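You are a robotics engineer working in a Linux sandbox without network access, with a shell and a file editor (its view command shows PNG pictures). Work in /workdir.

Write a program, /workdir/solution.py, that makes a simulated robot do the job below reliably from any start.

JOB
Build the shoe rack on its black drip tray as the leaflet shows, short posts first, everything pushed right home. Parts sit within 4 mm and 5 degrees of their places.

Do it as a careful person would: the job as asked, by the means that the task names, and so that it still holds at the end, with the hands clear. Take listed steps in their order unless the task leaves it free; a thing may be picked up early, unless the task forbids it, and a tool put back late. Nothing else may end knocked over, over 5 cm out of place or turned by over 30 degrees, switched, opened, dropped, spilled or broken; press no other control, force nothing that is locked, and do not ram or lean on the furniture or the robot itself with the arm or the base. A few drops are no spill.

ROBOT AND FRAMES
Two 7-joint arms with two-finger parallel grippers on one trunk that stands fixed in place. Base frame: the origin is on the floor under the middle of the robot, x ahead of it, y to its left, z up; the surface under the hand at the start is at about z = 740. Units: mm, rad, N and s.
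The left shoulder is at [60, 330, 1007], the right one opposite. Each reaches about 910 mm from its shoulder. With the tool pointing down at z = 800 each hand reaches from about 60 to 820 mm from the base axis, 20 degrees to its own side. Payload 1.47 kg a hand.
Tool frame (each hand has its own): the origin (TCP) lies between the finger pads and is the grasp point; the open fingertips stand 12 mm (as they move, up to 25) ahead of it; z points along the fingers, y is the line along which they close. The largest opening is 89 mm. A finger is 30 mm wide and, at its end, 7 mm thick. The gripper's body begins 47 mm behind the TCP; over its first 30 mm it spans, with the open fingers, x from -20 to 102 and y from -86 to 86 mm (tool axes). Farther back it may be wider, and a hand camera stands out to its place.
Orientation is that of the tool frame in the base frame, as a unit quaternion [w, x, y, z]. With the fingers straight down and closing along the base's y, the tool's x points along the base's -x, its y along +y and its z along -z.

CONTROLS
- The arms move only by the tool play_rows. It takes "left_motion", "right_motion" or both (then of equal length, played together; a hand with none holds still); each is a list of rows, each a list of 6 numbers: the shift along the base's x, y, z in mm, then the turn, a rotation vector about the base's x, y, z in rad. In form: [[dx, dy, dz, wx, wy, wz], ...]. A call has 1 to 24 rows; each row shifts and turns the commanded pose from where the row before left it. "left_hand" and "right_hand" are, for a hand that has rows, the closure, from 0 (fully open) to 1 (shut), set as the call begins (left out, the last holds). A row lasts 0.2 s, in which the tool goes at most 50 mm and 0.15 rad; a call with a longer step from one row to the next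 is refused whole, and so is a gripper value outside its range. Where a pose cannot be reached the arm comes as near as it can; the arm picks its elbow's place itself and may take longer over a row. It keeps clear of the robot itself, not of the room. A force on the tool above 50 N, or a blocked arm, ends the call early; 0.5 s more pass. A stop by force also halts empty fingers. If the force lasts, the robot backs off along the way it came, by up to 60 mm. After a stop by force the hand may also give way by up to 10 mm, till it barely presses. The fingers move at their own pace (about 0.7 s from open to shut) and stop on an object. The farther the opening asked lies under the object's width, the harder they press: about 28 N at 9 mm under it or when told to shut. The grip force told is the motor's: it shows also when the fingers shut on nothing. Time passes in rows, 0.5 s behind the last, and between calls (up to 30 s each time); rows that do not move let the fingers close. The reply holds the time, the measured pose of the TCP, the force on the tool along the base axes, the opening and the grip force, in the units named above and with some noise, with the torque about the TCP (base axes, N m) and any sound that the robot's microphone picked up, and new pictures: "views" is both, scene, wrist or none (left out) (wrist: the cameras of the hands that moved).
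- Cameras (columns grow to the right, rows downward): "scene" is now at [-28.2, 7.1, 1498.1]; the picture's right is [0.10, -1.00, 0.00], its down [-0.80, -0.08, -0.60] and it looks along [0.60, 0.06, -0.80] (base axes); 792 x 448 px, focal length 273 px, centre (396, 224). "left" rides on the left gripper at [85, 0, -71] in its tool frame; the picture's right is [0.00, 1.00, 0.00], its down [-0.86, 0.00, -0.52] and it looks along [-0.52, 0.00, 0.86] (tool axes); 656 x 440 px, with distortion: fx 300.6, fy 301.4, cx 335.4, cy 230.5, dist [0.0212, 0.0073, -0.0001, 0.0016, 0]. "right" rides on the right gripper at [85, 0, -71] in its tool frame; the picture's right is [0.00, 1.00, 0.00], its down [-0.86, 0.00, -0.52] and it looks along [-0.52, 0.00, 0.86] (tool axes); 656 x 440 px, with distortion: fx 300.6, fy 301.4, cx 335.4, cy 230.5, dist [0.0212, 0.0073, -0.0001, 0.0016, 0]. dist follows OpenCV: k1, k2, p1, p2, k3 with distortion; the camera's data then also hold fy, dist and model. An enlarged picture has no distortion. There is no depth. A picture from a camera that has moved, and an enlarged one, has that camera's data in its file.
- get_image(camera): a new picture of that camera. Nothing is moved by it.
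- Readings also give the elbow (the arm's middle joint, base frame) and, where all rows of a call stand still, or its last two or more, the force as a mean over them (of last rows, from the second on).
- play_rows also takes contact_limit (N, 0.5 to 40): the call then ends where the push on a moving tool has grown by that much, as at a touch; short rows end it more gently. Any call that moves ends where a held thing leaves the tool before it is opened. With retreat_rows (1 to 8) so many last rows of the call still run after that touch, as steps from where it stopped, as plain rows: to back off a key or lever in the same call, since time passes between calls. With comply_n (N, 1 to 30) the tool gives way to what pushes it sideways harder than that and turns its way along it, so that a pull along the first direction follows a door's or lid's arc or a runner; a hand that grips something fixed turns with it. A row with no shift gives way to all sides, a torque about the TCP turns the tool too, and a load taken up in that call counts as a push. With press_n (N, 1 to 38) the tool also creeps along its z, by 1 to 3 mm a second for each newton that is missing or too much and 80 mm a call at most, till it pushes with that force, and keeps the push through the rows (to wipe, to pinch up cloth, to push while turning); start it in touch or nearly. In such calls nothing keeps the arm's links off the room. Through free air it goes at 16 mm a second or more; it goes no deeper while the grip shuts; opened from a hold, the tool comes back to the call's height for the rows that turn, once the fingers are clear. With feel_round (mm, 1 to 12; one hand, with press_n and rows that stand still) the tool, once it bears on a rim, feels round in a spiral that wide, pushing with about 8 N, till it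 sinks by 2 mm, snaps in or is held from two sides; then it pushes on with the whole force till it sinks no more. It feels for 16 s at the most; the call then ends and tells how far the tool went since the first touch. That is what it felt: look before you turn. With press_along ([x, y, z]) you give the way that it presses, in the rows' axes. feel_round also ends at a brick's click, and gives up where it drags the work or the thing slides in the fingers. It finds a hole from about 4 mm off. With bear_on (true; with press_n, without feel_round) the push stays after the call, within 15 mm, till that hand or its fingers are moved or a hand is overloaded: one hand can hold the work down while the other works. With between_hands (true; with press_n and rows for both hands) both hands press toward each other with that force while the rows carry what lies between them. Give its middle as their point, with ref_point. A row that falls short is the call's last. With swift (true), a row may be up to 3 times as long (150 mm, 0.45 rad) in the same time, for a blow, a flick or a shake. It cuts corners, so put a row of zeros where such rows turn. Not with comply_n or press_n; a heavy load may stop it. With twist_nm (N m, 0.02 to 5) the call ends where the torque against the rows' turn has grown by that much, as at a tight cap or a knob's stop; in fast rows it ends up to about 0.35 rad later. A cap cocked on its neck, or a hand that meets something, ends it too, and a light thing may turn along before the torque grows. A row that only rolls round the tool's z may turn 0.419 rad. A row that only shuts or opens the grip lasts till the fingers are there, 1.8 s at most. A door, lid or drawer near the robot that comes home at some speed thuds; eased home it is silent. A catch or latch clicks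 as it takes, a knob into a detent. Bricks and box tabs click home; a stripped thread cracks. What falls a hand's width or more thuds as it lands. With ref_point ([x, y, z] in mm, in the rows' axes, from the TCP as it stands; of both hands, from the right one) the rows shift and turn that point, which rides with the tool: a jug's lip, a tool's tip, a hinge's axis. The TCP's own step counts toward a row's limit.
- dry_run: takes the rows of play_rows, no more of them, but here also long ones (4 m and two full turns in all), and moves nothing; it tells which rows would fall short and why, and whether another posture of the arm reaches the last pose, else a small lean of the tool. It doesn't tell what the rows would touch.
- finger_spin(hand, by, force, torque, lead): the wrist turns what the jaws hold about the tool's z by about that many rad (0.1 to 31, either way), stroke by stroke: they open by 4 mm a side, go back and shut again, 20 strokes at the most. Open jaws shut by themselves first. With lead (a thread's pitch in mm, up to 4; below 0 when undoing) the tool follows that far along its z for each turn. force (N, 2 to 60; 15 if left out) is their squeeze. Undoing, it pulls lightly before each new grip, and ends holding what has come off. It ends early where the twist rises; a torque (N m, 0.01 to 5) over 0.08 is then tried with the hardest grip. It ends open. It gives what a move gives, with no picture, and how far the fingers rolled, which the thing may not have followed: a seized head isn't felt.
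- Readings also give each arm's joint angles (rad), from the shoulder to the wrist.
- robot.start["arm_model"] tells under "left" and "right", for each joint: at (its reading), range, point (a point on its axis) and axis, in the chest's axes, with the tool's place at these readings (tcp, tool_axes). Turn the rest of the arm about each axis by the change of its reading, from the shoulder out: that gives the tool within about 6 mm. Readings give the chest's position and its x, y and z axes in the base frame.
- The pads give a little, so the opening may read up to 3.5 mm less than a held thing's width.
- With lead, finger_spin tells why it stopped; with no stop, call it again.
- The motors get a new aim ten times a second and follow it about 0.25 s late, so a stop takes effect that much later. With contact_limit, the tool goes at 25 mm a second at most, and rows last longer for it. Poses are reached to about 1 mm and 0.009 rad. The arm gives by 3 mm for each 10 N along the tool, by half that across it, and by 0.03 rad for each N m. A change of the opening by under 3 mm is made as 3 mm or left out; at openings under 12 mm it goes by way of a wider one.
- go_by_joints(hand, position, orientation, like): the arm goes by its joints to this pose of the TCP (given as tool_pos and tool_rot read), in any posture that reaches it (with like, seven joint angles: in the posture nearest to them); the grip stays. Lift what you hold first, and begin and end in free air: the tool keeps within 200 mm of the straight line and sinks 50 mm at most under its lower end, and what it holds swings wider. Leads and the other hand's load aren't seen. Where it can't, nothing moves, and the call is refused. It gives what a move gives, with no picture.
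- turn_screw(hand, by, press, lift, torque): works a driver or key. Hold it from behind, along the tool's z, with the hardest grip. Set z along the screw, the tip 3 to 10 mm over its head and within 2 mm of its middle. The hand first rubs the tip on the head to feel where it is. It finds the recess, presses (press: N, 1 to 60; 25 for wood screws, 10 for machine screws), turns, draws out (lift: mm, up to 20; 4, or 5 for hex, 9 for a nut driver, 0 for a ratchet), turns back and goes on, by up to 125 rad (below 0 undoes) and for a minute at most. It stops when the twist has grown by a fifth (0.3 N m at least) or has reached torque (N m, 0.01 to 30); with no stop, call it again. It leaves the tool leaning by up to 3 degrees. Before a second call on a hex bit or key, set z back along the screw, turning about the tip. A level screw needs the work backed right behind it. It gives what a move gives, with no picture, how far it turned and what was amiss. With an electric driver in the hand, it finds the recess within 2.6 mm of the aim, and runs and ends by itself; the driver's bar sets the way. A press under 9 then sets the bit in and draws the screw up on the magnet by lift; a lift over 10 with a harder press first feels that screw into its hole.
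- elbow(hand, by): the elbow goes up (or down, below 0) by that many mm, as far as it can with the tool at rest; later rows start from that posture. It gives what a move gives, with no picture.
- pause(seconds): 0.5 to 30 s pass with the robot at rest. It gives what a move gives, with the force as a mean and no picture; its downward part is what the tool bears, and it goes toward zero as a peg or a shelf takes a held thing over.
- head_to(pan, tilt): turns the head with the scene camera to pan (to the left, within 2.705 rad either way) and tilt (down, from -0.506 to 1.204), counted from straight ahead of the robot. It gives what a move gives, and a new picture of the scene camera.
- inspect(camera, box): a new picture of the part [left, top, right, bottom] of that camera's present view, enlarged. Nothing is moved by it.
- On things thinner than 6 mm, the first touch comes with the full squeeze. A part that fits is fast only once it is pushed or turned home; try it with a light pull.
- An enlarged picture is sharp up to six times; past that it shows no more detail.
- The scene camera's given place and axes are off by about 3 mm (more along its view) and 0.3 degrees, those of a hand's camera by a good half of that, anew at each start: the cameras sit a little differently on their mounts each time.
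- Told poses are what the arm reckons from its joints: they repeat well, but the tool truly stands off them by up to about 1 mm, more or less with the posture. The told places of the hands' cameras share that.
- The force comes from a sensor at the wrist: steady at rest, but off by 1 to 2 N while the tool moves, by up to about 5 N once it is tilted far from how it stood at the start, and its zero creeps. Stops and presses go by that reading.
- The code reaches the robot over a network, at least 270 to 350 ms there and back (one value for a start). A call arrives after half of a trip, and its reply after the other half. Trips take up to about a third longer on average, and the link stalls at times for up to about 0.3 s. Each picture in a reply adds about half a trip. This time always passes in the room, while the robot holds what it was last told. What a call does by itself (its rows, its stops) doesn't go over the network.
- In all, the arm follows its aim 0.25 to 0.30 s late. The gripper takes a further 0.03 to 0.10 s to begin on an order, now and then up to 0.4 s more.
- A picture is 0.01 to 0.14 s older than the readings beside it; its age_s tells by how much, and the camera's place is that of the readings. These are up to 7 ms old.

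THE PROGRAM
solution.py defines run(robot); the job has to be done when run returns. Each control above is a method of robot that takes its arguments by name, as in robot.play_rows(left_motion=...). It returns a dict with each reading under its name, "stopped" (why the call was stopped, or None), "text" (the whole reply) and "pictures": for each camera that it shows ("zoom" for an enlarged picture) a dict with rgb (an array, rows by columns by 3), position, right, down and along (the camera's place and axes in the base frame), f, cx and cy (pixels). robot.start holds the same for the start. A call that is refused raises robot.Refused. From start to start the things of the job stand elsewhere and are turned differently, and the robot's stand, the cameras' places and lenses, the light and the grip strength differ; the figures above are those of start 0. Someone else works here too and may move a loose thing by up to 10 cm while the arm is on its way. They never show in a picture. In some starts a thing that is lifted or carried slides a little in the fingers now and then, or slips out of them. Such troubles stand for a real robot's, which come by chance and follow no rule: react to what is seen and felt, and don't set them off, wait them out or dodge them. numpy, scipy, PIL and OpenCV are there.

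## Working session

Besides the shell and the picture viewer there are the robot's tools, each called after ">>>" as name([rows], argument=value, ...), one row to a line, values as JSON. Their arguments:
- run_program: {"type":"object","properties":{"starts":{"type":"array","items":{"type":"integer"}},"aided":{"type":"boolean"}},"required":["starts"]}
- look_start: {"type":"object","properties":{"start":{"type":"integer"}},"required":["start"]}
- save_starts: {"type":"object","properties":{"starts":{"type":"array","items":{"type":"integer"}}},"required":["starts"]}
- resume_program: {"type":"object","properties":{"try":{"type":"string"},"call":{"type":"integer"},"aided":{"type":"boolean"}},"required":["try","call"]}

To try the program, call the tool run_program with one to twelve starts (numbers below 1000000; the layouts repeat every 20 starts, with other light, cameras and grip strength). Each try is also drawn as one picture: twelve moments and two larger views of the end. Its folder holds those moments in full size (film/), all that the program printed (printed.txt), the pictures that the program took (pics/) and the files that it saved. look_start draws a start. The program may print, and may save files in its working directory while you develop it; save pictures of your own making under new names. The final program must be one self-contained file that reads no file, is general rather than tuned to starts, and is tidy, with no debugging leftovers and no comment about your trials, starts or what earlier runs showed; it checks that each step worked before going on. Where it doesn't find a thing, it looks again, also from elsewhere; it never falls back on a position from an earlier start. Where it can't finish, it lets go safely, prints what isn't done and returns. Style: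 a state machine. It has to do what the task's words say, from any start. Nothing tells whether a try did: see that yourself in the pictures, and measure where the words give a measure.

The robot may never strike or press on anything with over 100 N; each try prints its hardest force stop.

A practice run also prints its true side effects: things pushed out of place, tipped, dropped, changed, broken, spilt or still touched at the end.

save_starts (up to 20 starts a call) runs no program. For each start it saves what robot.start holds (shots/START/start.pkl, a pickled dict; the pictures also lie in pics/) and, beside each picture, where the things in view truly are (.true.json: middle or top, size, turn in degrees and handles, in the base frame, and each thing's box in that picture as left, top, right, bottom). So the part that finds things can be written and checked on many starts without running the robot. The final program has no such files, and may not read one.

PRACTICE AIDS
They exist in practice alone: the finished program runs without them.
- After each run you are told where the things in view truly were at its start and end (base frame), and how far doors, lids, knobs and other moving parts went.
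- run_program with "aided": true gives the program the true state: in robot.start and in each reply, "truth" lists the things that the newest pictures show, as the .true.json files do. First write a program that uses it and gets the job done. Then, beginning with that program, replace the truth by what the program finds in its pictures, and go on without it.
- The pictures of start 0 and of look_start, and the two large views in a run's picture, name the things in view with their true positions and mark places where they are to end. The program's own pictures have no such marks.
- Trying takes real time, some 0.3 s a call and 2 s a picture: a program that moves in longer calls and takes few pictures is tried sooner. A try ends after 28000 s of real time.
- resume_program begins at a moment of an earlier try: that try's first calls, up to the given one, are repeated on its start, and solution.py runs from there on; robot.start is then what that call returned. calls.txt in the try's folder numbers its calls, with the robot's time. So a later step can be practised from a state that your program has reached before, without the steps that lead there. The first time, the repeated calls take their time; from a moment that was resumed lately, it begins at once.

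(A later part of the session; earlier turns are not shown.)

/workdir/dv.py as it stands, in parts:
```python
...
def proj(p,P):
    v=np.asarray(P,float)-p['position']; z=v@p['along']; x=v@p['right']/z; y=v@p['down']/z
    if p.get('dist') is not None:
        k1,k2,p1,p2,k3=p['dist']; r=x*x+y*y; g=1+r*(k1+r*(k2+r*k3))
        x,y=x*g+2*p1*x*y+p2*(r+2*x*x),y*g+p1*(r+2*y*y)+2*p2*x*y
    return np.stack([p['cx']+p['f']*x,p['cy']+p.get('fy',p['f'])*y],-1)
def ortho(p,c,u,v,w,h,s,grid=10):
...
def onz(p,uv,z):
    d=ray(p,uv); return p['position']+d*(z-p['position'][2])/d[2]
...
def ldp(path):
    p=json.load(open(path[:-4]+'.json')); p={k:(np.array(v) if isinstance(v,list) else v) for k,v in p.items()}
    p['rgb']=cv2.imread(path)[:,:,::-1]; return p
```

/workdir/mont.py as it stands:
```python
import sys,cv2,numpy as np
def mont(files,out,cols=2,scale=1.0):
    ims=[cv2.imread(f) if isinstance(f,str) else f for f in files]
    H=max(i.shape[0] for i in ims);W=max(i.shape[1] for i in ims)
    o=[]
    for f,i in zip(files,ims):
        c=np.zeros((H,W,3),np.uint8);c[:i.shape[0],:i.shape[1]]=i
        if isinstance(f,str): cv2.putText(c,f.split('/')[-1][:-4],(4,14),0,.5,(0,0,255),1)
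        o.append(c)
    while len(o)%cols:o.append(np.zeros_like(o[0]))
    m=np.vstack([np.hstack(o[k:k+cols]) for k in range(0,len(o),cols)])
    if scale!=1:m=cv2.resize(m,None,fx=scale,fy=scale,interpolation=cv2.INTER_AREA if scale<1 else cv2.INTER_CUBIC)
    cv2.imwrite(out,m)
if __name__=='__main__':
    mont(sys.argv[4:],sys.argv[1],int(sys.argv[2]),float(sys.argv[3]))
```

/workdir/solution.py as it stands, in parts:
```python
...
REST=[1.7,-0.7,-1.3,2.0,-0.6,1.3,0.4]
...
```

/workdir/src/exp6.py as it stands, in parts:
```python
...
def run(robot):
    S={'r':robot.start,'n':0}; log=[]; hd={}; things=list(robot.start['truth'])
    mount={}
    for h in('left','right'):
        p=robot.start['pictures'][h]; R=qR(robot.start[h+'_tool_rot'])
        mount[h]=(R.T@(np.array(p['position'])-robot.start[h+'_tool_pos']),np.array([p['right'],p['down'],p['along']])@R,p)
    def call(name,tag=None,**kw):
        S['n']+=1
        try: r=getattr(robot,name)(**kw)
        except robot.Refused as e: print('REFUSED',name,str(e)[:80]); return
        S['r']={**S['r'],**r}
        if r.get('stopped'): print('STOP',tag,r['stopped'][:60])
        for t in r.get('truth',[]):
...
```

```bash
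cd /workdir && cat > ds.py <<'E'
import json,glob,numpy as np,cv2
from dv import *
RUNS=sorted(glob.glob('runs/01[01]_start*'))
def load(run):
    j=json.load(open(run+'/log.json'))
    for e in j['log']:
        f=glob.glob(f"{run}/pics/{e['n']:03d}_*.png"); e['file']=f[0] if f else None
    return j
E
python3 - <<'E'
from ds import *
ims=[]
for r in RUNS[:4]:
    j=load(r); ims.append(j['log'][0]['file'])
print(ims); mont(ims,'tmp/a.png',2,0.8)
j=load(RUNS[3])
mont([e['file'] for e in j['log'] if e['tag']=='survey'],'tmp/b.png',4,0.5)
for e in j['log']: print(e['tag'],np.round(e[e.get('hand','left')+'_tool_pos']),np.round(e[e.get('hand','left')+'_elbow']),e[e.get('hand','left')+'_joint angles'])
E
```

```text
['runs/010_start17/pics/001_scene.png', 'runs/011_start1/pics/001_scene.png', 'runs/011_start10/pics/001_scene.png', 'runs/011_start19/pics/001_scene.png']Traceback (most recent call last):
  File "<stdin>", line 7, in <module>
  File "/workdir/mont.py", line 4, in mont
    H=max(i.shape[0] for i in ims);W=max(i.shape[1] for i in ims)
  File "/workdir/mont.py", line 4, in <genexpr>
    H=max(i.shape[0] for i in ims);W=max(i.shape[1] for i in ims)
          ^^^^^^^
AttributeError: 'NoneType' object has no attribute 'shape'
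```

View /workdir/tmp/a.png

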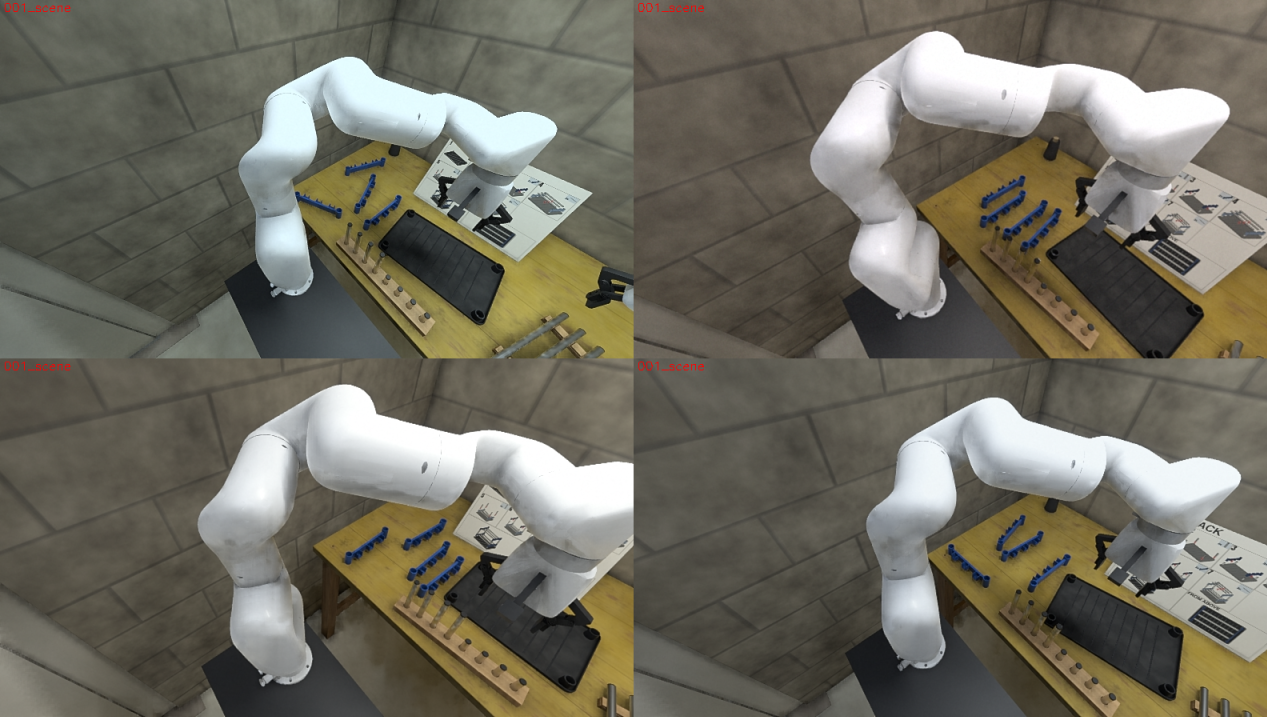

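View /workdir/tmp/b.png

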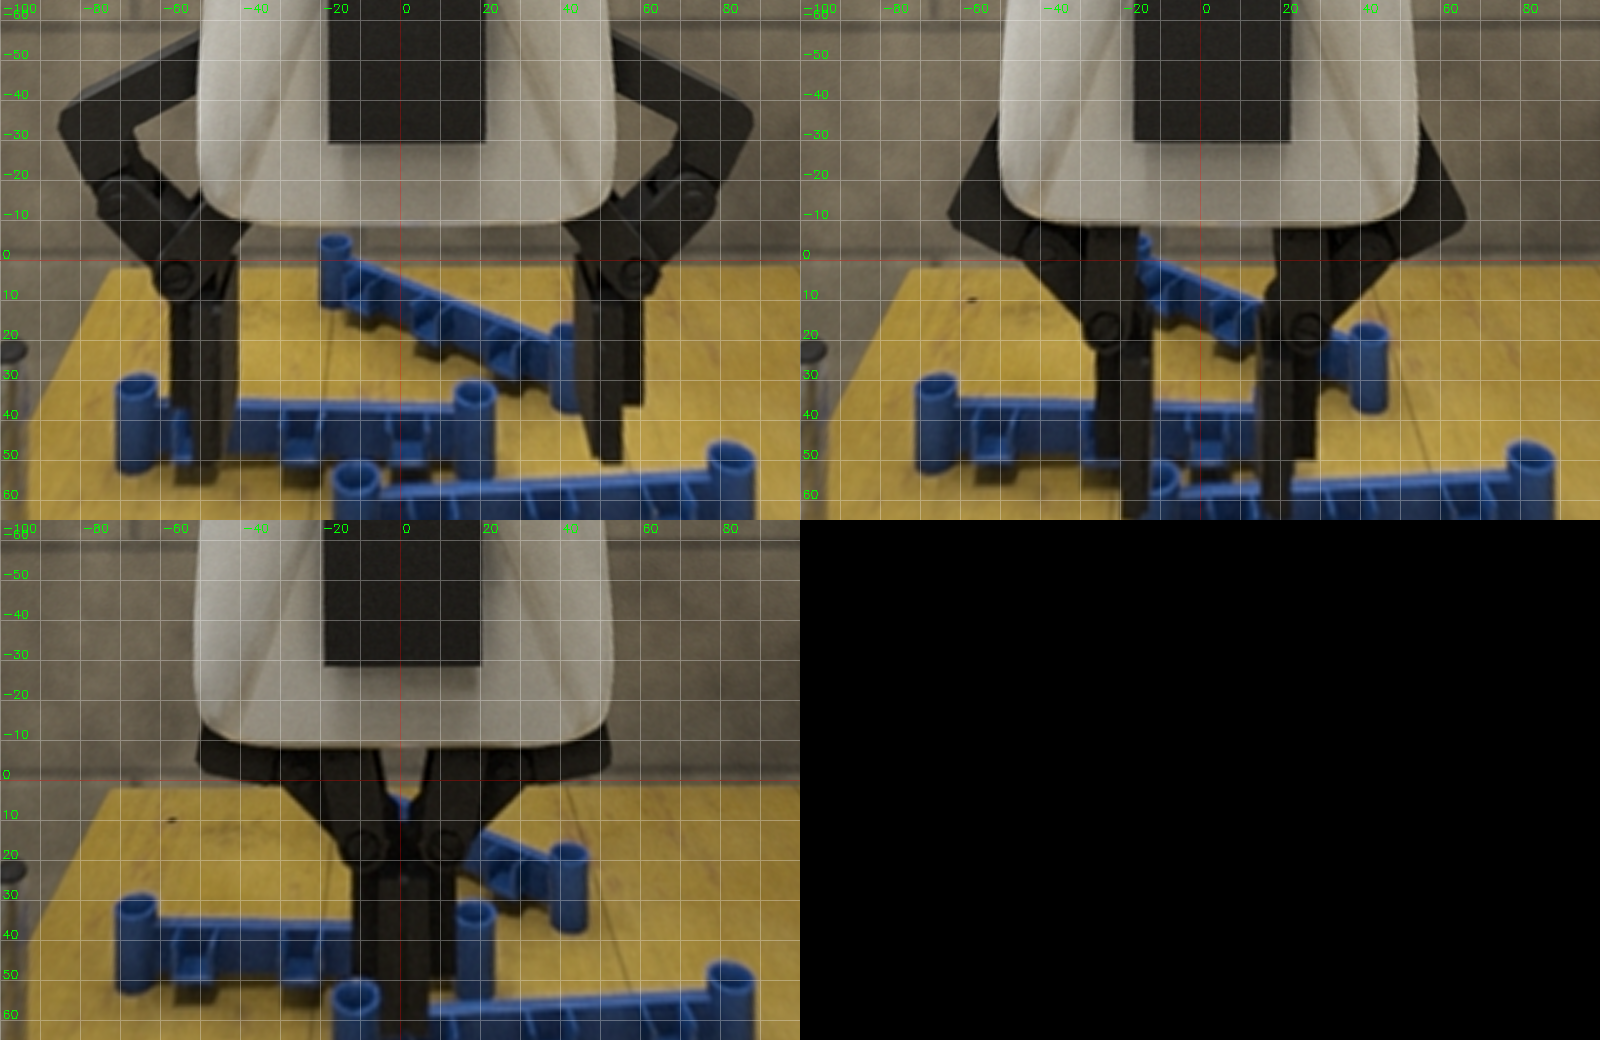

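```bash
cd /workdir && ls runs/011_start19/pics/*.png | xargs -n1 basename | tr '\n' ' '; sed -n 1,12p runs/011_start19/calls.txt; python3 - <<'E'
from ds import *
j=load('runs/011_start19'); print([(e['tag'],e['n']) for e in j['log']])
E
```

```text
000_left.png 000_right.png 000_scene.png 001_scene.png 006_left.png 008_left.png 011_left.png 013_left.png 016_left.png 018_left.png 022_right.png 024_right.png 027_right.png 029_right.png 032_zoom.png 034_zoom.png 037_zoom.png 039_zoom.png 043_zoom.png 045_zoom.png 048_zoom.png 050_zoom.png 053_zoom.png 056_zoom.png 059_zoom.png 063_zoom.png 065_zoom.png 068_zoom.png 070_zoom.png 074_zoom.png 076_zoom.png 079_zoom.png 081_zoom.png 084_zoom.png 087_zoom.png 090_zoom.png 092_zoom.png 094_zoom.png 1 1.8 s head_to
2 6.3 s go_by_joints
3 10.1 s go_by_joints
4 11.3 s play_rows
5 11.6 s get_image
6 13.8 s play_rows
7 14.2 s get_image
8 16.2 s play_rows
9 16.5 s get_image
10 18.5 s play_rows
11 18.8 s get_image
12 21.6 s play_rows
[('wall', 1), ('survey', 5), ('survey', 7), ('survey', 9), ('survey', 11), ('survey', 13), ('survey', 15), ('survey', 18), ('survey', 20), ('survey', 22), ('survey', 24), ('cal', 26), ('cal', 28), ('cal', 30), ('cal', 32), ('cal', 35), ('cal', 37), ('cal', 39), ('cal', 41), ('far', 43), ('tubemid', 46), ('tubeend', 48), ('cal', 51), ('cal', 53), ('cal', 55), ('cal', 57), ('cal', 60), ('cal', 62), ('cal', 64), ('cal', 66), ('far', 68), ('long', 71), ('short', 73), ('sleeve', 75), ('sleeve', 77)]
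```

```bash
cd /workdir && cat > ds.py <<'E'
import json,glob,numpy as np,cv2
from dv import *
RUNS=sorted(glob.glob('runs/01[01]_start*'))
def load(run):
    j=json.load(open(run+'/log.json')); F=sorted(glob.glob(run+'/pics/*.png'))[3:]
    assert len(F)==len(j['log'])
    for e,f in zip(j['log'],F): e['file']=f
    return j
E
python3 - <<'E'
from ds import *
j=load(RUNS[3])
mont([e['file'] for e in j['log'] if e['tag']=='survey'],'tmp/b.png',4,0.55)
for e in j['log'][1:]: print(e['tag'],np.round(e[e.get('hand','left')+'_tool_pos']),np.round(e[e.get('hand','left')+'_elbow']),np.round(e[e.get('hand','left')+'_joint angles'],1))
p=ldp(load(RUNS[2])['log'][0]['file'])
print('wall base',onz(p,(285/0.8,(655-358)/0.8),0),onz(p,(322/0.8,(625-358)/0.8),0),'table corner',onz(p,(314/0.8,(545-358)/0.8),740))
E
```

```text
survey [ 420.  500. 1120.] [  27.  568. 1183.] [ 1.3 -1.  -0.9  1.9 -0.8  1.9  0.3]
survey [ 420.  500. 1120.] [ -64.  594. 1067.] [ 1.  -1.5 -0.7  2.4 -1.1  1.5  0.4]
survey [ 480.  290. 1120.] [  39.  570. 1182.] [ 1.3 -1.1 -0.7  2.4 -1.1  1.3  0.9]
survey [ 481.  290. 1120.] [ 115.  505. 1242.] [ 1.6 -0.7 -1.   1.8 -0.7  1.7  0.7]
survey [ 421.   82. 1120.] [ 136.  406. 1284.] [ 1.9 -0.4 -1.   1.8 -0.4  1.5  1. ]
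survey [ 419.   78. 1119.] [ 102.  468. 1267.] [ 1.7 -0.6 -0.6  2.2 -1.   1.3  1.3]
survey [ 420. -400. 1120.] [  41. -554. 1202.] [ 1.3 -1.  -0.8  2.  -0.7  1.8  0.5]
survey [ 420. -399. 1120.] [ -48. -590. 1103.] [ 1.1 -1.4 -0.6  2.5 -1.1  1.4  0.6]
survey [ 480. -152. 1120.] [  80. -489. 1258.] [ 1.5 -0.7 -0.7  2.3 -1.   1.1  1.1]
survey [ 481. -149. 1120.] [ 131. -409. 1285.] [ 1.8 -0.4 -1.1  1.7 -0.4  1.5  0.7]
cal [ 457. -166.  916.] [  85. -454. 1277.] [ 1.4 -0.5 -1.   2.6 -1.2  0.7  1.4]
cal [ 463. -168.  916.] [ 127. -445. 1273.] [ 1.7 -0.5 -1.2  2.4 -0.7  0.9  0.9]
cal [ 483. -197.  916.] [ 167. -533. 1196.] [ 1.8 -0.9 -1.4  2.3 -0.9  1.1 -0.3]
cal [ 518. -188.  916.] [ 248. -514. 1146.] [ 2.2 -1.1 -1.5  1.9 -0.9  1.5 -1.5]
cal [ 484. -138.  916.] [ 147. -342. 1291.] [ 2.4 -0.2 -1.8  2.1 -0.4  1.   2. ]
cal [ 482. -132. 1006.] [ 152. -321. 1290.] [ 2.7 -0.2 -1.9  1.9 -0.7  1.5  2.2]
cal [ 483. -204. 1006.] [  26. -294. 1300.] [ 2.8  0.3 -2.7  2.3  0.8  1.  -1.6]
cal [ 395. -167.  921.] [-161. -187. 1146.] [ 2.8  1.1 -1.9  2.9  1.3  0.5 -0.2]
far [ 609. -123.  856.] [  99.  -82. 1167.] [ 1.6  0.9 -1.3  2.1  1.3  0.6 -0.4]
tubemid [ 385. -263.  896.] [-132. -169. 1168.] [ 2.6  1.1 -2.1  3.   1.3  0.7 -0.5]
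tubeend [ 364. -268.  894.] [-160. -183. 1143.] [ 2.7  1.2 -2.1  3.   1.2  0.7 -0.5]
cal [386. 145. 915.] [ 128.  535. 1212.] [ 1.7 -0.9 -1.   2.7 -1.4  1.1  1.6]
cal [391. 145. 915.] [ 165.  526. 1205.] [ 1.8 -0.9 -1.1  2.5 -1.   1.2  1.3]
cal [414. 174. 915.] [ 182.  579. 1114.] [ 1.8 -1.3 -1.2  2.4 -1.1  1.4 -0. ]
cal [447. 163. 915.] [ 253.  544. 1082.] [ 2.1 -1.4 -1.3  2.1 -1.1  1.7 -1.2]
cal [410. 115. 916.] [ 166.  415. 1272.] [ 2.1 -0.5 -1.3  2.3 -0.7  1.2  2.3]
cal [ 410.  111. 1005.] [ 129.  339. 1296.] [ 2.2 -0.2 -1.3  2.  -0.6  1.5  2.3]
cal [ 410.  178. 1005.] [ 165.  608. 1007.] [ 1.8 -1.7 -1.   2.5 -1.1  1.5 -0. ]
cal [324. 146. 921.] [ 159.  568. 1156.] [ 1.8 -1.2 -0.8  2.9 -1.5  1.4  1.8]
far [537. 188. 855.] [ 214.  552. 1131.] [ 2.  -1.1 -1.5  2.4 -1.8  1.2  1.4]
long [301. 238. 944.] [  30.  624. 1045.] [ 1.4 -1.6 -0.6  3.  -1.1  1.5  1.3]
short [303. -75. 926.] [  90.  297. 1301.] [ 2.2 -0.1 -1.   2.3 -0.8  0.9  1.8]
sleeve [433. 259. 930.] [  58.  583. 1165.] [ 1.4 -1.1 -1.   2.7 -1.3  1.1  1.1]
sleeve [630. 250. 929.] [ 208.  522. 1180.] [ 2.  -0.9 -1.6  2.  -1.4  1.   1. ]
wall base [168.84560425 620.66462283   0.        ] [435.5191694  630.31729454   0.        ] table corner [377.04417268 622.86371934 740.        ]
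```

View /workdir/tmp/b.png

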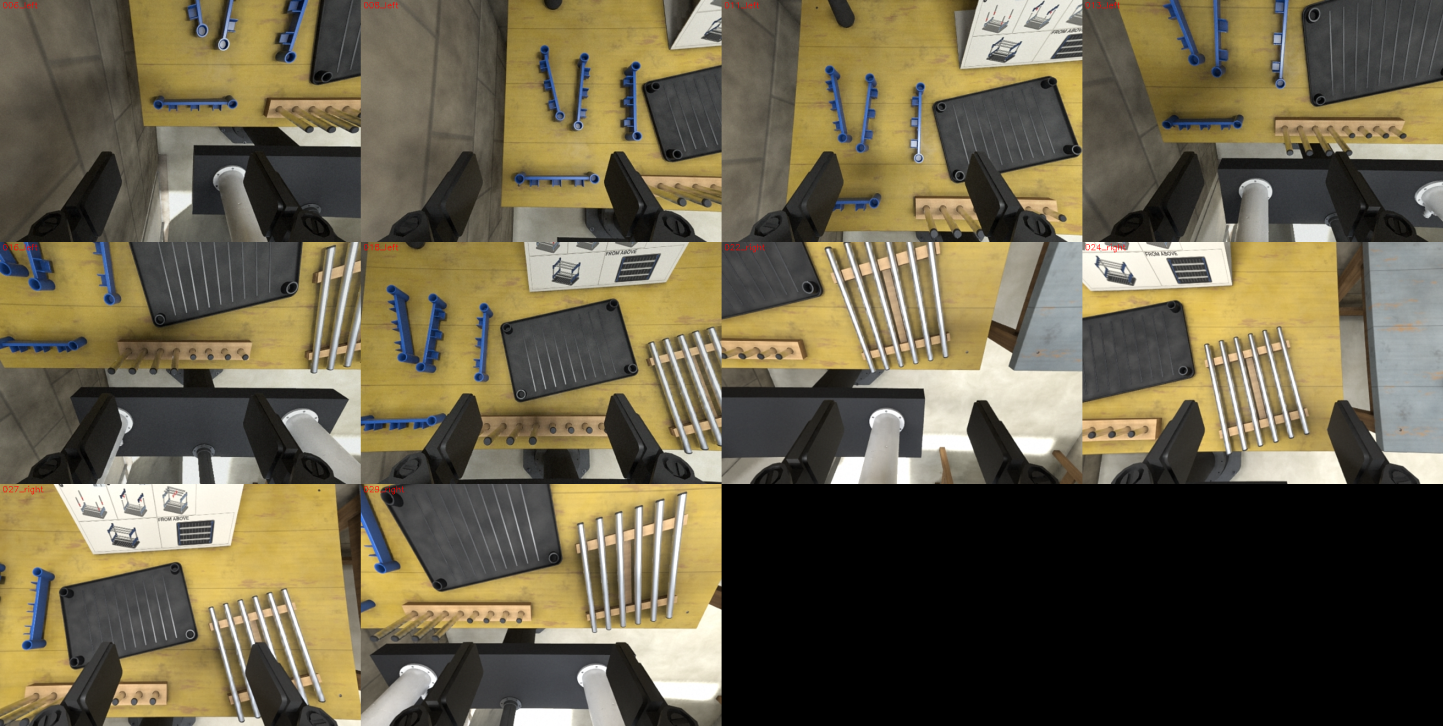

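```bash
cd /workdir && python3 - <<'E'
from ds import *
for r in RUNS:
    j=load(r); S=[e for e in j['log'] if e['tag']=='survey']; P=[ldp(e['file']) for e in S[:4]]+[ldp(j['log'][0]['file'])]
    def rect(p,y):
        a,b=np.meshgrid(np.arange(330,800,3.),np.arange(760,1000,3.)); X=np.stack([a,a*0+y,b],-1)
        v=(X-p['position'])@p['along']; m=proj(p,X).astype(np.float32)
        ok=(v>0)&(m[...,0]>0)&(m[...,0]<p['rgb'].shape[1])&(m[...,1]>0)&(m[...,1]<270)
        g=cv2.remap(cv2.GaussianBlur(p['rgb'].astype(np.float32).mean(2),(0,0),1),m[...,0],m[...,1],1)
        return g-cv2.GaussianBlur(g,(0,0),6),ok
    sc=[]
    for y in range(560,1000,4):
        (a,m),(b,n)=rect(P[1],y),rect(P[2],y); k=cv2.erode((m&n).astype(np.uint8),np.ones((9,9)))>0
        sc.append((np.corrcoef(a[k],b[k])[0,1] if k.sum()>300 else 0,y,k.sum()))
    p=P[1]; a=np.arange(400,1000,2.); X=np.stack([a*0+560,a,a*0+740],-1); m=proj(p,X).astype(int); k=(m[:,0]>=0); c=p['rgb'][m[k,1],m[k,0]].astype(float)
    yel=(c[:,1]-c[:,2])/c.sum(1)>0.12
    print(r,'wall',max(sc),'table edge',a[k][yel].max(),'max rail y',max(t['centre'][1] for t in j['things'] if 'rail' in t['name']),'elbow max',max(e['left_elbow'][1] for e in j['log']))
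E
```

```text
runs/010_start17 wall (np.float64(0.32862698378709493), 748, np.int64(1487)) table edge 674.0 max rail y 547.0 elbow max 626.9
runs/011_start1 wall (np.float64(0.6527521242136898), 732, np.int64(2002)) table edge 632.0 max rail y 459.0 elbow max 612.9
runs/011_start10 wall (np.float64(0.5374838065577922), 732, np.int64(2004)) table edge 630.0 max rail y 481.0 elbow max 607.1
runs/011_start19 wall (np.float64(0.521892123961582), 728, np.int64(2102)) table edge 628.0 max rail y 488.0 elbow max 624.2
runs/011_start2 wall (np.float64(0.5828749147598905), 708, np.int64(2660)) table edge 776.0 max rail y 643.0 elbow max 627.1
runs/011_start5 wall (np.float64(0.35605022436127653), 792, np.int64(340)) table edge 726.0 max rail y 622.0 elbow max 620.0
runs/011_start7 wall (np.float64(0.5050289033288075), 708, np.int64(2778)) table edge 774.0 max rail y 706.0 elbow max 624.2
```

```bash
cd /workdir && cat > tmp/sv.py <<'E'
from ds import *
X,Y=np.meshgrid(np.arange(950,180,-2.),np.arange(850,-750,-2.),indexing='ij')
def chans(p):
    c=cv2.GaussianBlur(p['rgb'].astype(np.float32),(0,0),.7); s=c.sum(2)+30
    y=((c[...,0]+c[...,1])/2-c[...,2])/s
    t=y>0.2; ref=np.median(c[t],0)
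    return c,s,y,ref
def flat(p,im,z):
    P=np.stack([X,Y,X*0+z],-1); m=proj(p,P).astype(np.float32)-.5
    v=P-p['position']; d=v@p['along']
    ok=(d>0)&(m[...,0]>2)&(m[...,0]<653)&(m[...,1]>2)&(m[...,1]<270)
    return np.where(ok,cv2.remap(im.astype(np.float32),m[...,0],m[...,1],1),np.nan)
if __name__=='__main__':
  for r in RUNS:
    j=load(r); Ps=[ldp(e['file']) for e in j['log'] if e['tag']=='survey']
    C=[chans(p) for p in Ps]; print(r,C[1][3].round(),C[7][3].round())
    if r[-2:] not in('17',): continue
    def hull(f,z,op=np.fmin.reduce): return np.nan_to_num(op([flat(p,f(*c),z) for p,c in zip(Ps,C)]))
    grey=lambda c,s,y,ref:np.clip(1-y/(((ref[0]+ref[1])/2-ref[2])/(ref.sum()+30)),0,1)
    dark=lambda c,s,y,ref:np.clip(1.2-c[...,0]/ref[0]*1.2,0,1)*grey(c,s,y,ref)
    blue=lambda c,s,y,ref:np.clip((c[...,2]-c[...,0])/s*5,0,1)
    ims=[hull(grey,760),hull(dark,810),hull(dark,890),hull(blue,776)]
    mont([cv2.cvtColor((i*255).astype(np.uint8),8) for i in ims],'tmp/a.png',2)
E
PYTHONPATH=. python3 tmp/sv.py
```

```text
Traceback (most recent call last):
  File "/workdir/tmp/sv.py", line 1, in <module>
    from ds import *
  File "/workdir/ds.py", line 1, in <module>
    import json,glob,numpy as np,cv2
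ModuleNotFoundError: No module named 'cv2'
```

View /workdir/tmp/a.png

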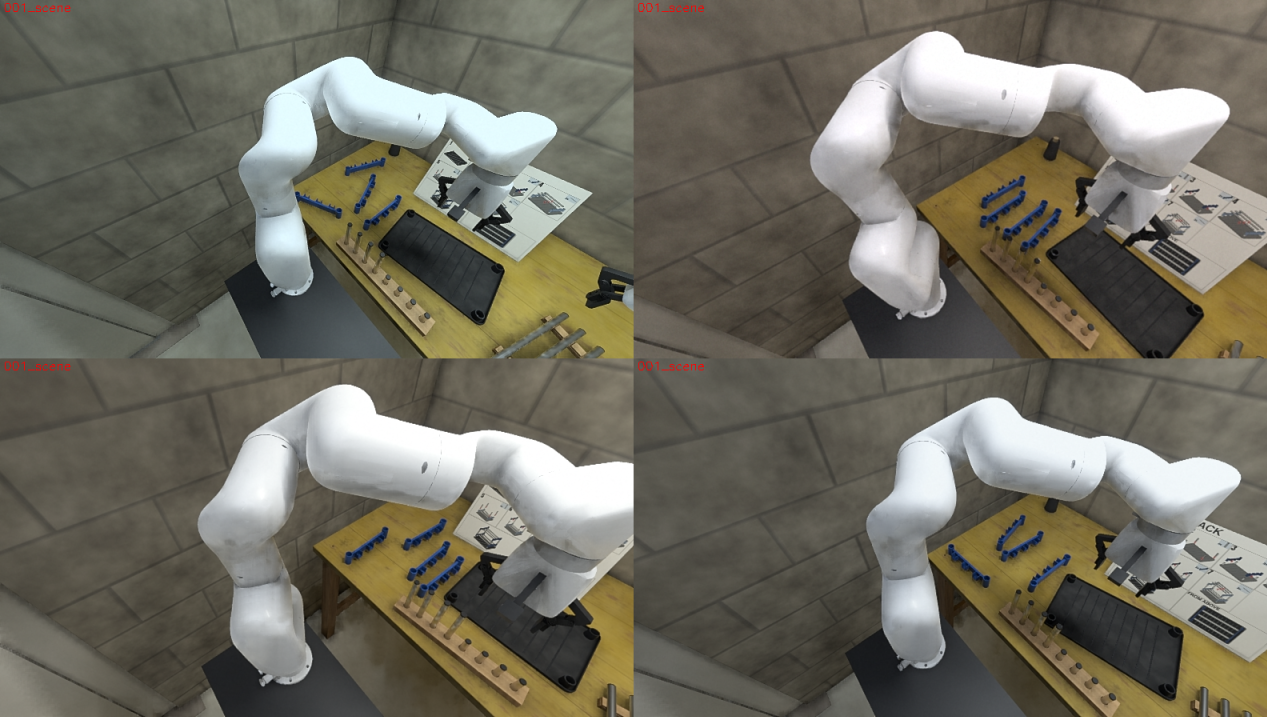

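```bash
cd /workdir && mv tmp/sv.py sv.py && python3 sv.py
```

```text
runs/010_start17 [175. 144.  71.] [190. 157.  76.]
runs/011_start1 [169. 142.  68.] [157. 131.  61.]
runs/011_start10 [165. 140.  69.] [171. 142.  68.]
runs/011_start19 [159. 137.  67.] [209. 178.  88.]
runs/011_start2 [145. 121.  58.] [206. 171.  83.]
runs/011_start5 [173. 135.  64.] [164. 145.  69.]
runs/011_start7 [154. 133.  64.] [163. 139.  66.]
```

View /workdir/tmp/a.png

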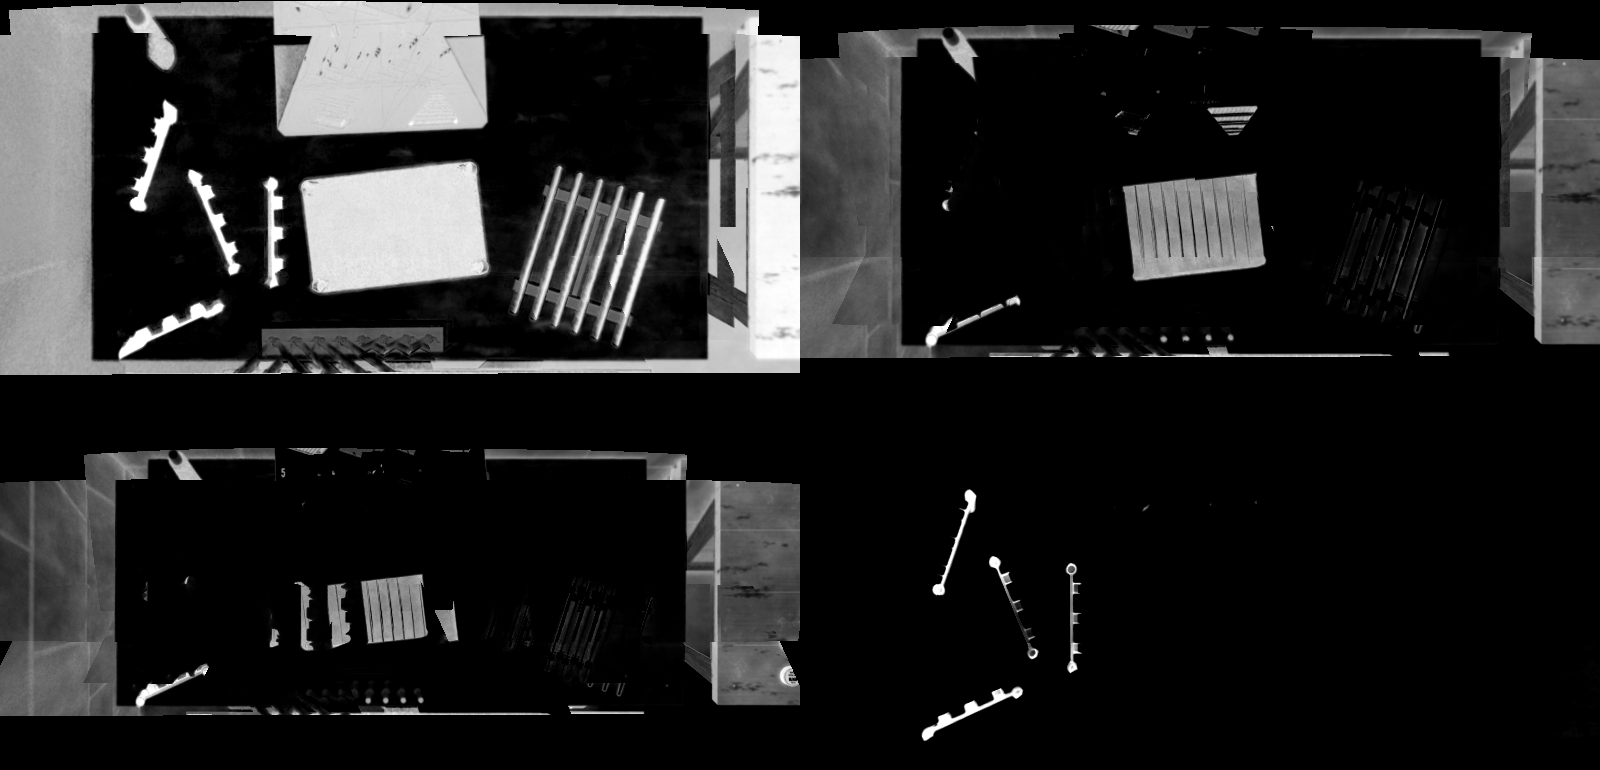

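```bash
cd /workdir && python3 - <<'E'
from ds import *
ims=[]
for r in RUNS[:5]:
    j=load(r); L=[e for e in j['log'] if 'P' in e]
    cal=[e for e in L if e['tag']=='cal']
    sel=[cal[0],cal[7],cal[10]]+[e for e in L if e['tag'] in('far','long','short','sleeve','tubeend')][1:]
    for e in sel:
        ims.append(ortho(ldp(e['file']),e['P'],[0,-1,0],[-1,0,0],44,44,3.6,0))
mont(ims,'tmp/a.png',9)
E
```

```text
(no output)
```

View /workdir/tmp/a.png

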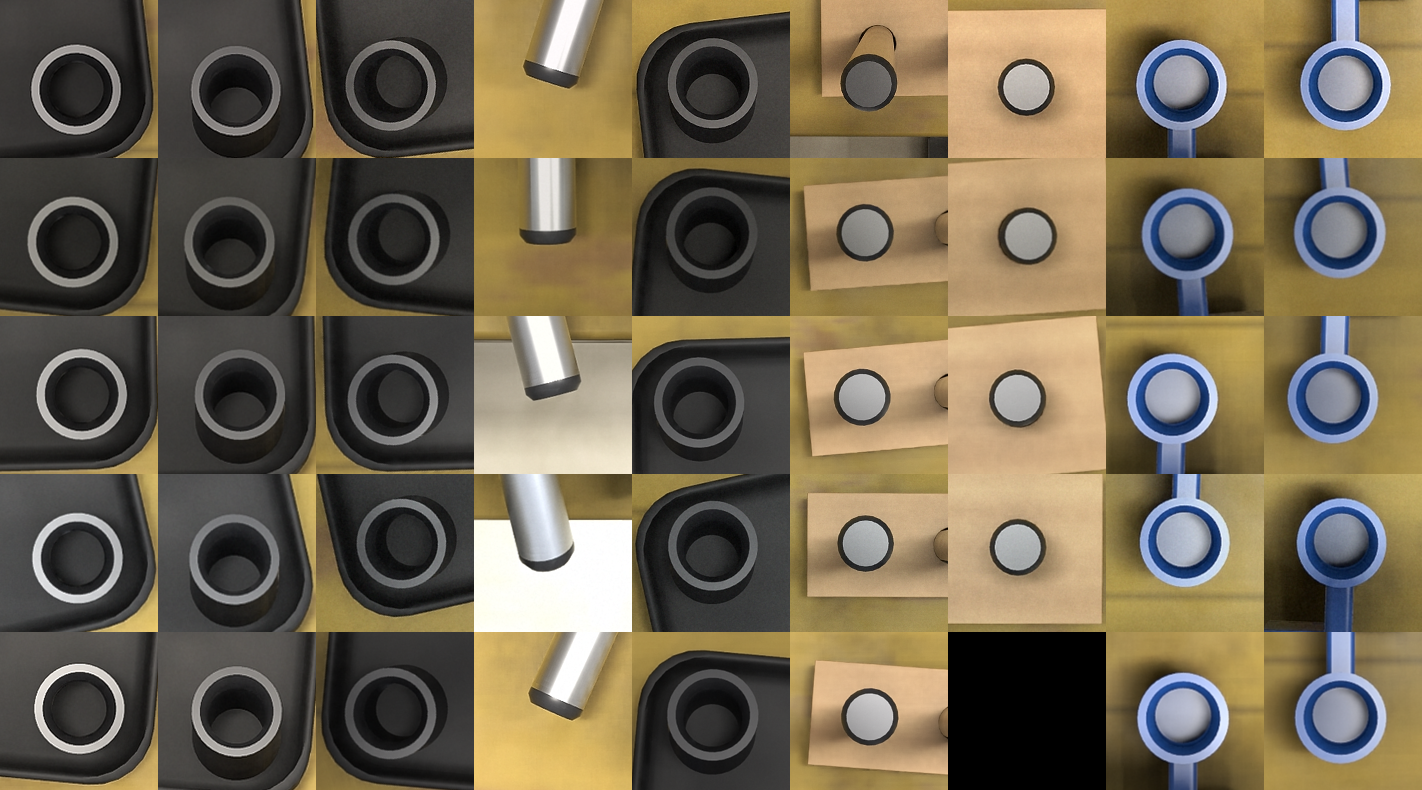

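```bash
cd /workdir && cat > rf.py <<'E'
from ds import *
from scipy.spatial.transform import Rotation as Rot
from scipy.optimize import least_squares
def patch(p,c,half,step):
    a=np.arange(-half,half+step/2,step); P=np.array(c)+np.stack([*np.meshgrid(a,a),np.zeros((len(a),)*2)],-1)
    m=proj(p,P).astype(np.float32)-.5
    return cv2.remap(p['rgb'][...,2].astype(np.float32),m[...,0],m[...,1],cv2.INTER_LINEAR,borderMode=cv2.BORDER_REPLICATE)
def ring(p,c,edges,search=12,step=.2):
    im=np.log(cv2.GaussianBlur(patch(p,c,search+14,step),(0,0),.3/step)+20)
    gy,gx=np.gradient(im,step); n=int(round(search/step)); mid=len(im)//2
    vote=np.zeros((2*n+1,)*2)
    for a in np.arange(0,2*np.pi,np.pi/24):
        g=(gx*np.cos(a)+gy*np.sin(a)).astype(np.float32); g=g/(np.abs(g)+.15)
        for r,s in edges: vote+=s*cv2.getRectSubPix(g,vote.shape,(mid+r*np.cos(a)/step,mid+r*np.sin(a)/step))
    vote/=48*len(edges)
    i,j=np.unravel_index(vote.argmax(),vote.shape); best=vote.max()
    yy,xx=np.indices(vote.shape); d=np.hypot(yy-i,xx-j)*step
    w=np.clip(vote-.8*best,0,None)*(d<1.2)
    return np.array(c)+[((w*xx).sum()/w.sum()-n)*step,((w*yy).sum()/w.sum()-n)*step,0],best,vote[d>2].max()
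RING=[(10.25,1),(12.5,-1)];CAP=[(6.5,-1)]
if __name__=='__main__':
  for r in RUNS:
    j=load(r); out={}
    for e in j['log']:
        if e['tag'] in('cal','far','long','short','sleeve'):
            p=ldp(e['file']); c,s,s2=ring(p,e['P'],CAP if e['tag'] in('long','short') else RING); e['c']=c; e['p']=p
            out.setdefault(e['tag'],[]).append(f'{s:.2f}/{s2:.2f}')
    print(r,*[k+' '+(min(v) if k=='cal' else ' '.join(v)) for k,v in out.items()])
    for h in('left','right'):
        E=[e for e in j['log'] if e['tag']=='cal' and e['hand']==h]
        Rs=[Rot.from_quat([*e[h+'_tool_rot'][1:],e[h+'_tool_rot'][0]]).as_matrix() for e in E]
        def res(x,k):
            x=np.r_[x,np.zeros(9-len(x))]; o=[]
            for e,R in zip(E,Rs):
                d=R@Rot.from_rotvec(x[5:8]/300).apply(R.T@(e['c']-e['p']['position'])); c=e['p']['position']+R@x[2:5]
                o.append((c+d*(768+x[8]-c[2])/d[2])[:2]-E[0]['P'][:2]-x[:2])
            return np.r_[np.ravel(o),x[2:]*.15]
        txt=''
        for k in(2,5,8,9):
            f=least_squares(res,np.zeros(k),args=(k,)); txt+=f' k{k} rms {np.sqrt((f.fun[:16]**2).mean()):.2f} '+(str(f.x.round(1)) if k in(5,9) else '')
        print('  ',h[0],txt)
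E
python3 rf.py
```

```text
runs/010_start17 cal 0.84/0.13 far 0.84/0.12 0.85/0.11 long 0.84/0.25 short 0.90/0.15 sleeve 0.84/0.14 0.82/0.11
   l  k2 rms 0.59  k5 rms 0.13 [-0.9  1.1  0.2 -0.7  1. ] k8 rms 0.09  k9 rms 0.09 [-0.9  1.1 -0.  -0.1  0.2  0.6  0.6  0.4 -0.1]
   r  k2 rms 0.61  k5 rms 0.16 [-2.3  0.4  1.1  0.4 -0.4] k8 rms 0.15  k9 rms 0.14 [-2.3  0.4  0.8  0.8 -0.9  0.6  0.5 -0.3  0.3]
runs/011_start1 cal 0.79/0.20 far 0.82/0.16 0.80/0.15 long 0.87/0.34 short 0.88/0.16 sleeve 0.80/0.14 0.79/0.18
   l  k2 rms 0.97  k5 rms 0.42 [ 0.   1.7 -0.7 -0.8 -1.2] k8 rms 0.31  k9 rms 0.19 [-0.   1.6 -1.1 -2.2 -0.  -1.1 -0.3 -1.6  2.2]
   r  k2 rms 0.95  k5 rms 0.16 [-1.1  0.4  0.6  1.5 -0.7] k8 rms 0.14  k9 rms 0.13 [-1.1  0.5  0.5  1.5 -0.5 -0.3  0.   0.8  0.5]
runs/011_start10 cal 0.82/0.19 far 0.83/0.19 0.83/0.17 long 0.89/0.30 short 0.89/0.16 sleeve 0.82/0.11 0.81/0.13
   l  k2 rms 0.80  k5 rms 0.15 [-2.2  0.7 -0.1  1.2 -0.6] k8 rms 0.13  k9 rms 0.11 [-2.2  0.7 -0.3  0.6 -0.6 -0.5  0.2 -0.5  0.6]
   r  k2 rms 0.31  k5 rms 0.11 [ 0.  -1.1 -0.5  0.4  0.5] k8 rms 0.07  k9 rms 0.07 [ 0.  -1.1 -0.7  0.8 -0.2  0.4  0.5  0.2 -0.1]
runs/011_start19 cal 0.83/0.12 far 0.84/0.15 0.85/0.12 long 0.90/0.30 short 0.90/0.16 sleeve 0.80/0.16 0.81/0.17
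   l  k2 rms 1.72  k5 rms 0.38 [ 0.8 -0.2 -0.7  1.4 -3.8] k8 rms 0.27  k9 rms 0.24 [ 0.9 -0.2  0.9  0.9 -0.  -0.7 -3.3  0.4 -1. ]
   r  k2 rms 1.18  k5 rms 0.16 [ 0.4  0.2  2.   0.6 -0.4] k8 rms 0.12  k9 rms 0.11 [ 0.4  0.2  2.3 -0.2  0.  -1.  -0.4 -0.  -0.3]
runs/011_start2 cal 0.83/0.15 far 0.86/0.16 0.82/0.16 long 0.89/0.37 short 0.16/0.16 sleeve 0.81/0.15 0.80/0.20
   l  k2 rms 0.88  k5 rms 0.10 [ 0.1  0.2  1.1 -0.1  0.9] k8 rms 0.10  k9 rms 0.08 [ 0.1  0.2  0.8 -0.2  0.9  0.1  0.3 -0.3  0.6]
   r  k2 rms 0.44  k5 rms 0.23 [-0.2  0.1  0.1  0.  -1.5] k8 rms 0.21  k9 rms 0.20 [-0.2  0.1  0.2 -0.5 -1.9 -0.4  0.1 -0.5 -0.6]
runs/011_start5 cal 0.83/0.14 far 0.83/0.13 0.83/0.12 long 0.88/0.42 short 0.89/0.15 sleeve 0.81/0.14 0.80/0.21
   l  k2 rms 0.69  k5 rms 0.14 [-2.6 -0.  -0.  -1.1  0.1] k8 rms 0.14  k9 rms 0.10 [-2.6 -0.  -0.4 -0.9  0.   0.3  0.3 -0.4  0.9]
   r  k2 rms 1.27  k5 rms 0.16 [ 0.  -0.9 -2.   0.3 -0.3] k8 rms 0.11  k9 rms 0.10 [ 0.1 -0.9 -2.   0.1 -1.   0.1  0.3 -0.8 -0.6]
runs/011_start7 cal 0.83/0.16 far 0.83/0.18 0.82/0.13 long 0.89/0.34 short 0.89/0.14 sleeve 0.82/0.11 0.80/0.14
   l  k2 rms 1.00  k5 rms 0.13 [ 1.5  1.9  0.6 -1.5 -2.2] k8 rms 0.12  k9 rms 0.09 [ 1.5  1.9  0.5 -0.9 -1.6  0.6 -0.2  0.2  0.8]
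   r  k2 rms 1.23  k5 rms 0.15 [0.5 1.2 0.9 1.1 1.9] k8 rms 0.15  k9 rms 0.15 [ 0.4  1.2  0.7  0.8  1.6 -0.5  0.4  0.2  0.2]
```

```bash
cd /workdir
python3 - <<'E'
from ds import *
j=load(RUNS[2]); S=[ldp(e['file']) for e in j['log'] if e['tag']=='survey']
T=[t for t in j['things'] if 'tube' in t['name']]; c=np.mean([t['centre'] for t in T],0); print(len(T),c,T[0]['yaw'])
a=np.radians(T[0]['yaw']); u=np.array([np.cos(a),np.sin(a),0]); v=np.array([-u[1],u[0],0])
ims=[ortho(S[k],[*c[:2],746],-v,-u,300,340,1.5,0) for k in(7,9,4)]
for k in (7,9,4): print(S[k]['position']-c)
mont(ims,'tmp/a.png',3)
E
for d in runs/011_*; do stat -c %y $d/printed.txt $d/solution.py; done | cut -c12-19 | tr '\n' ' '
```

```text
3 [ 514.66666667 -309.66666667  760.        ] 14.0
[-71.66666667 -90.03333333 468.1       ]
[ 42.43333333 159.46666667 437.1       ]
[-16.06666667 391.36666667 438.3       ]
21:28:15 21:27:23 21:27:24 21:27:24 21:28:12 21:27:23 21:28:50 21:27:33 21:27:24 21:27:23 21:27:34 21:27:33 
```

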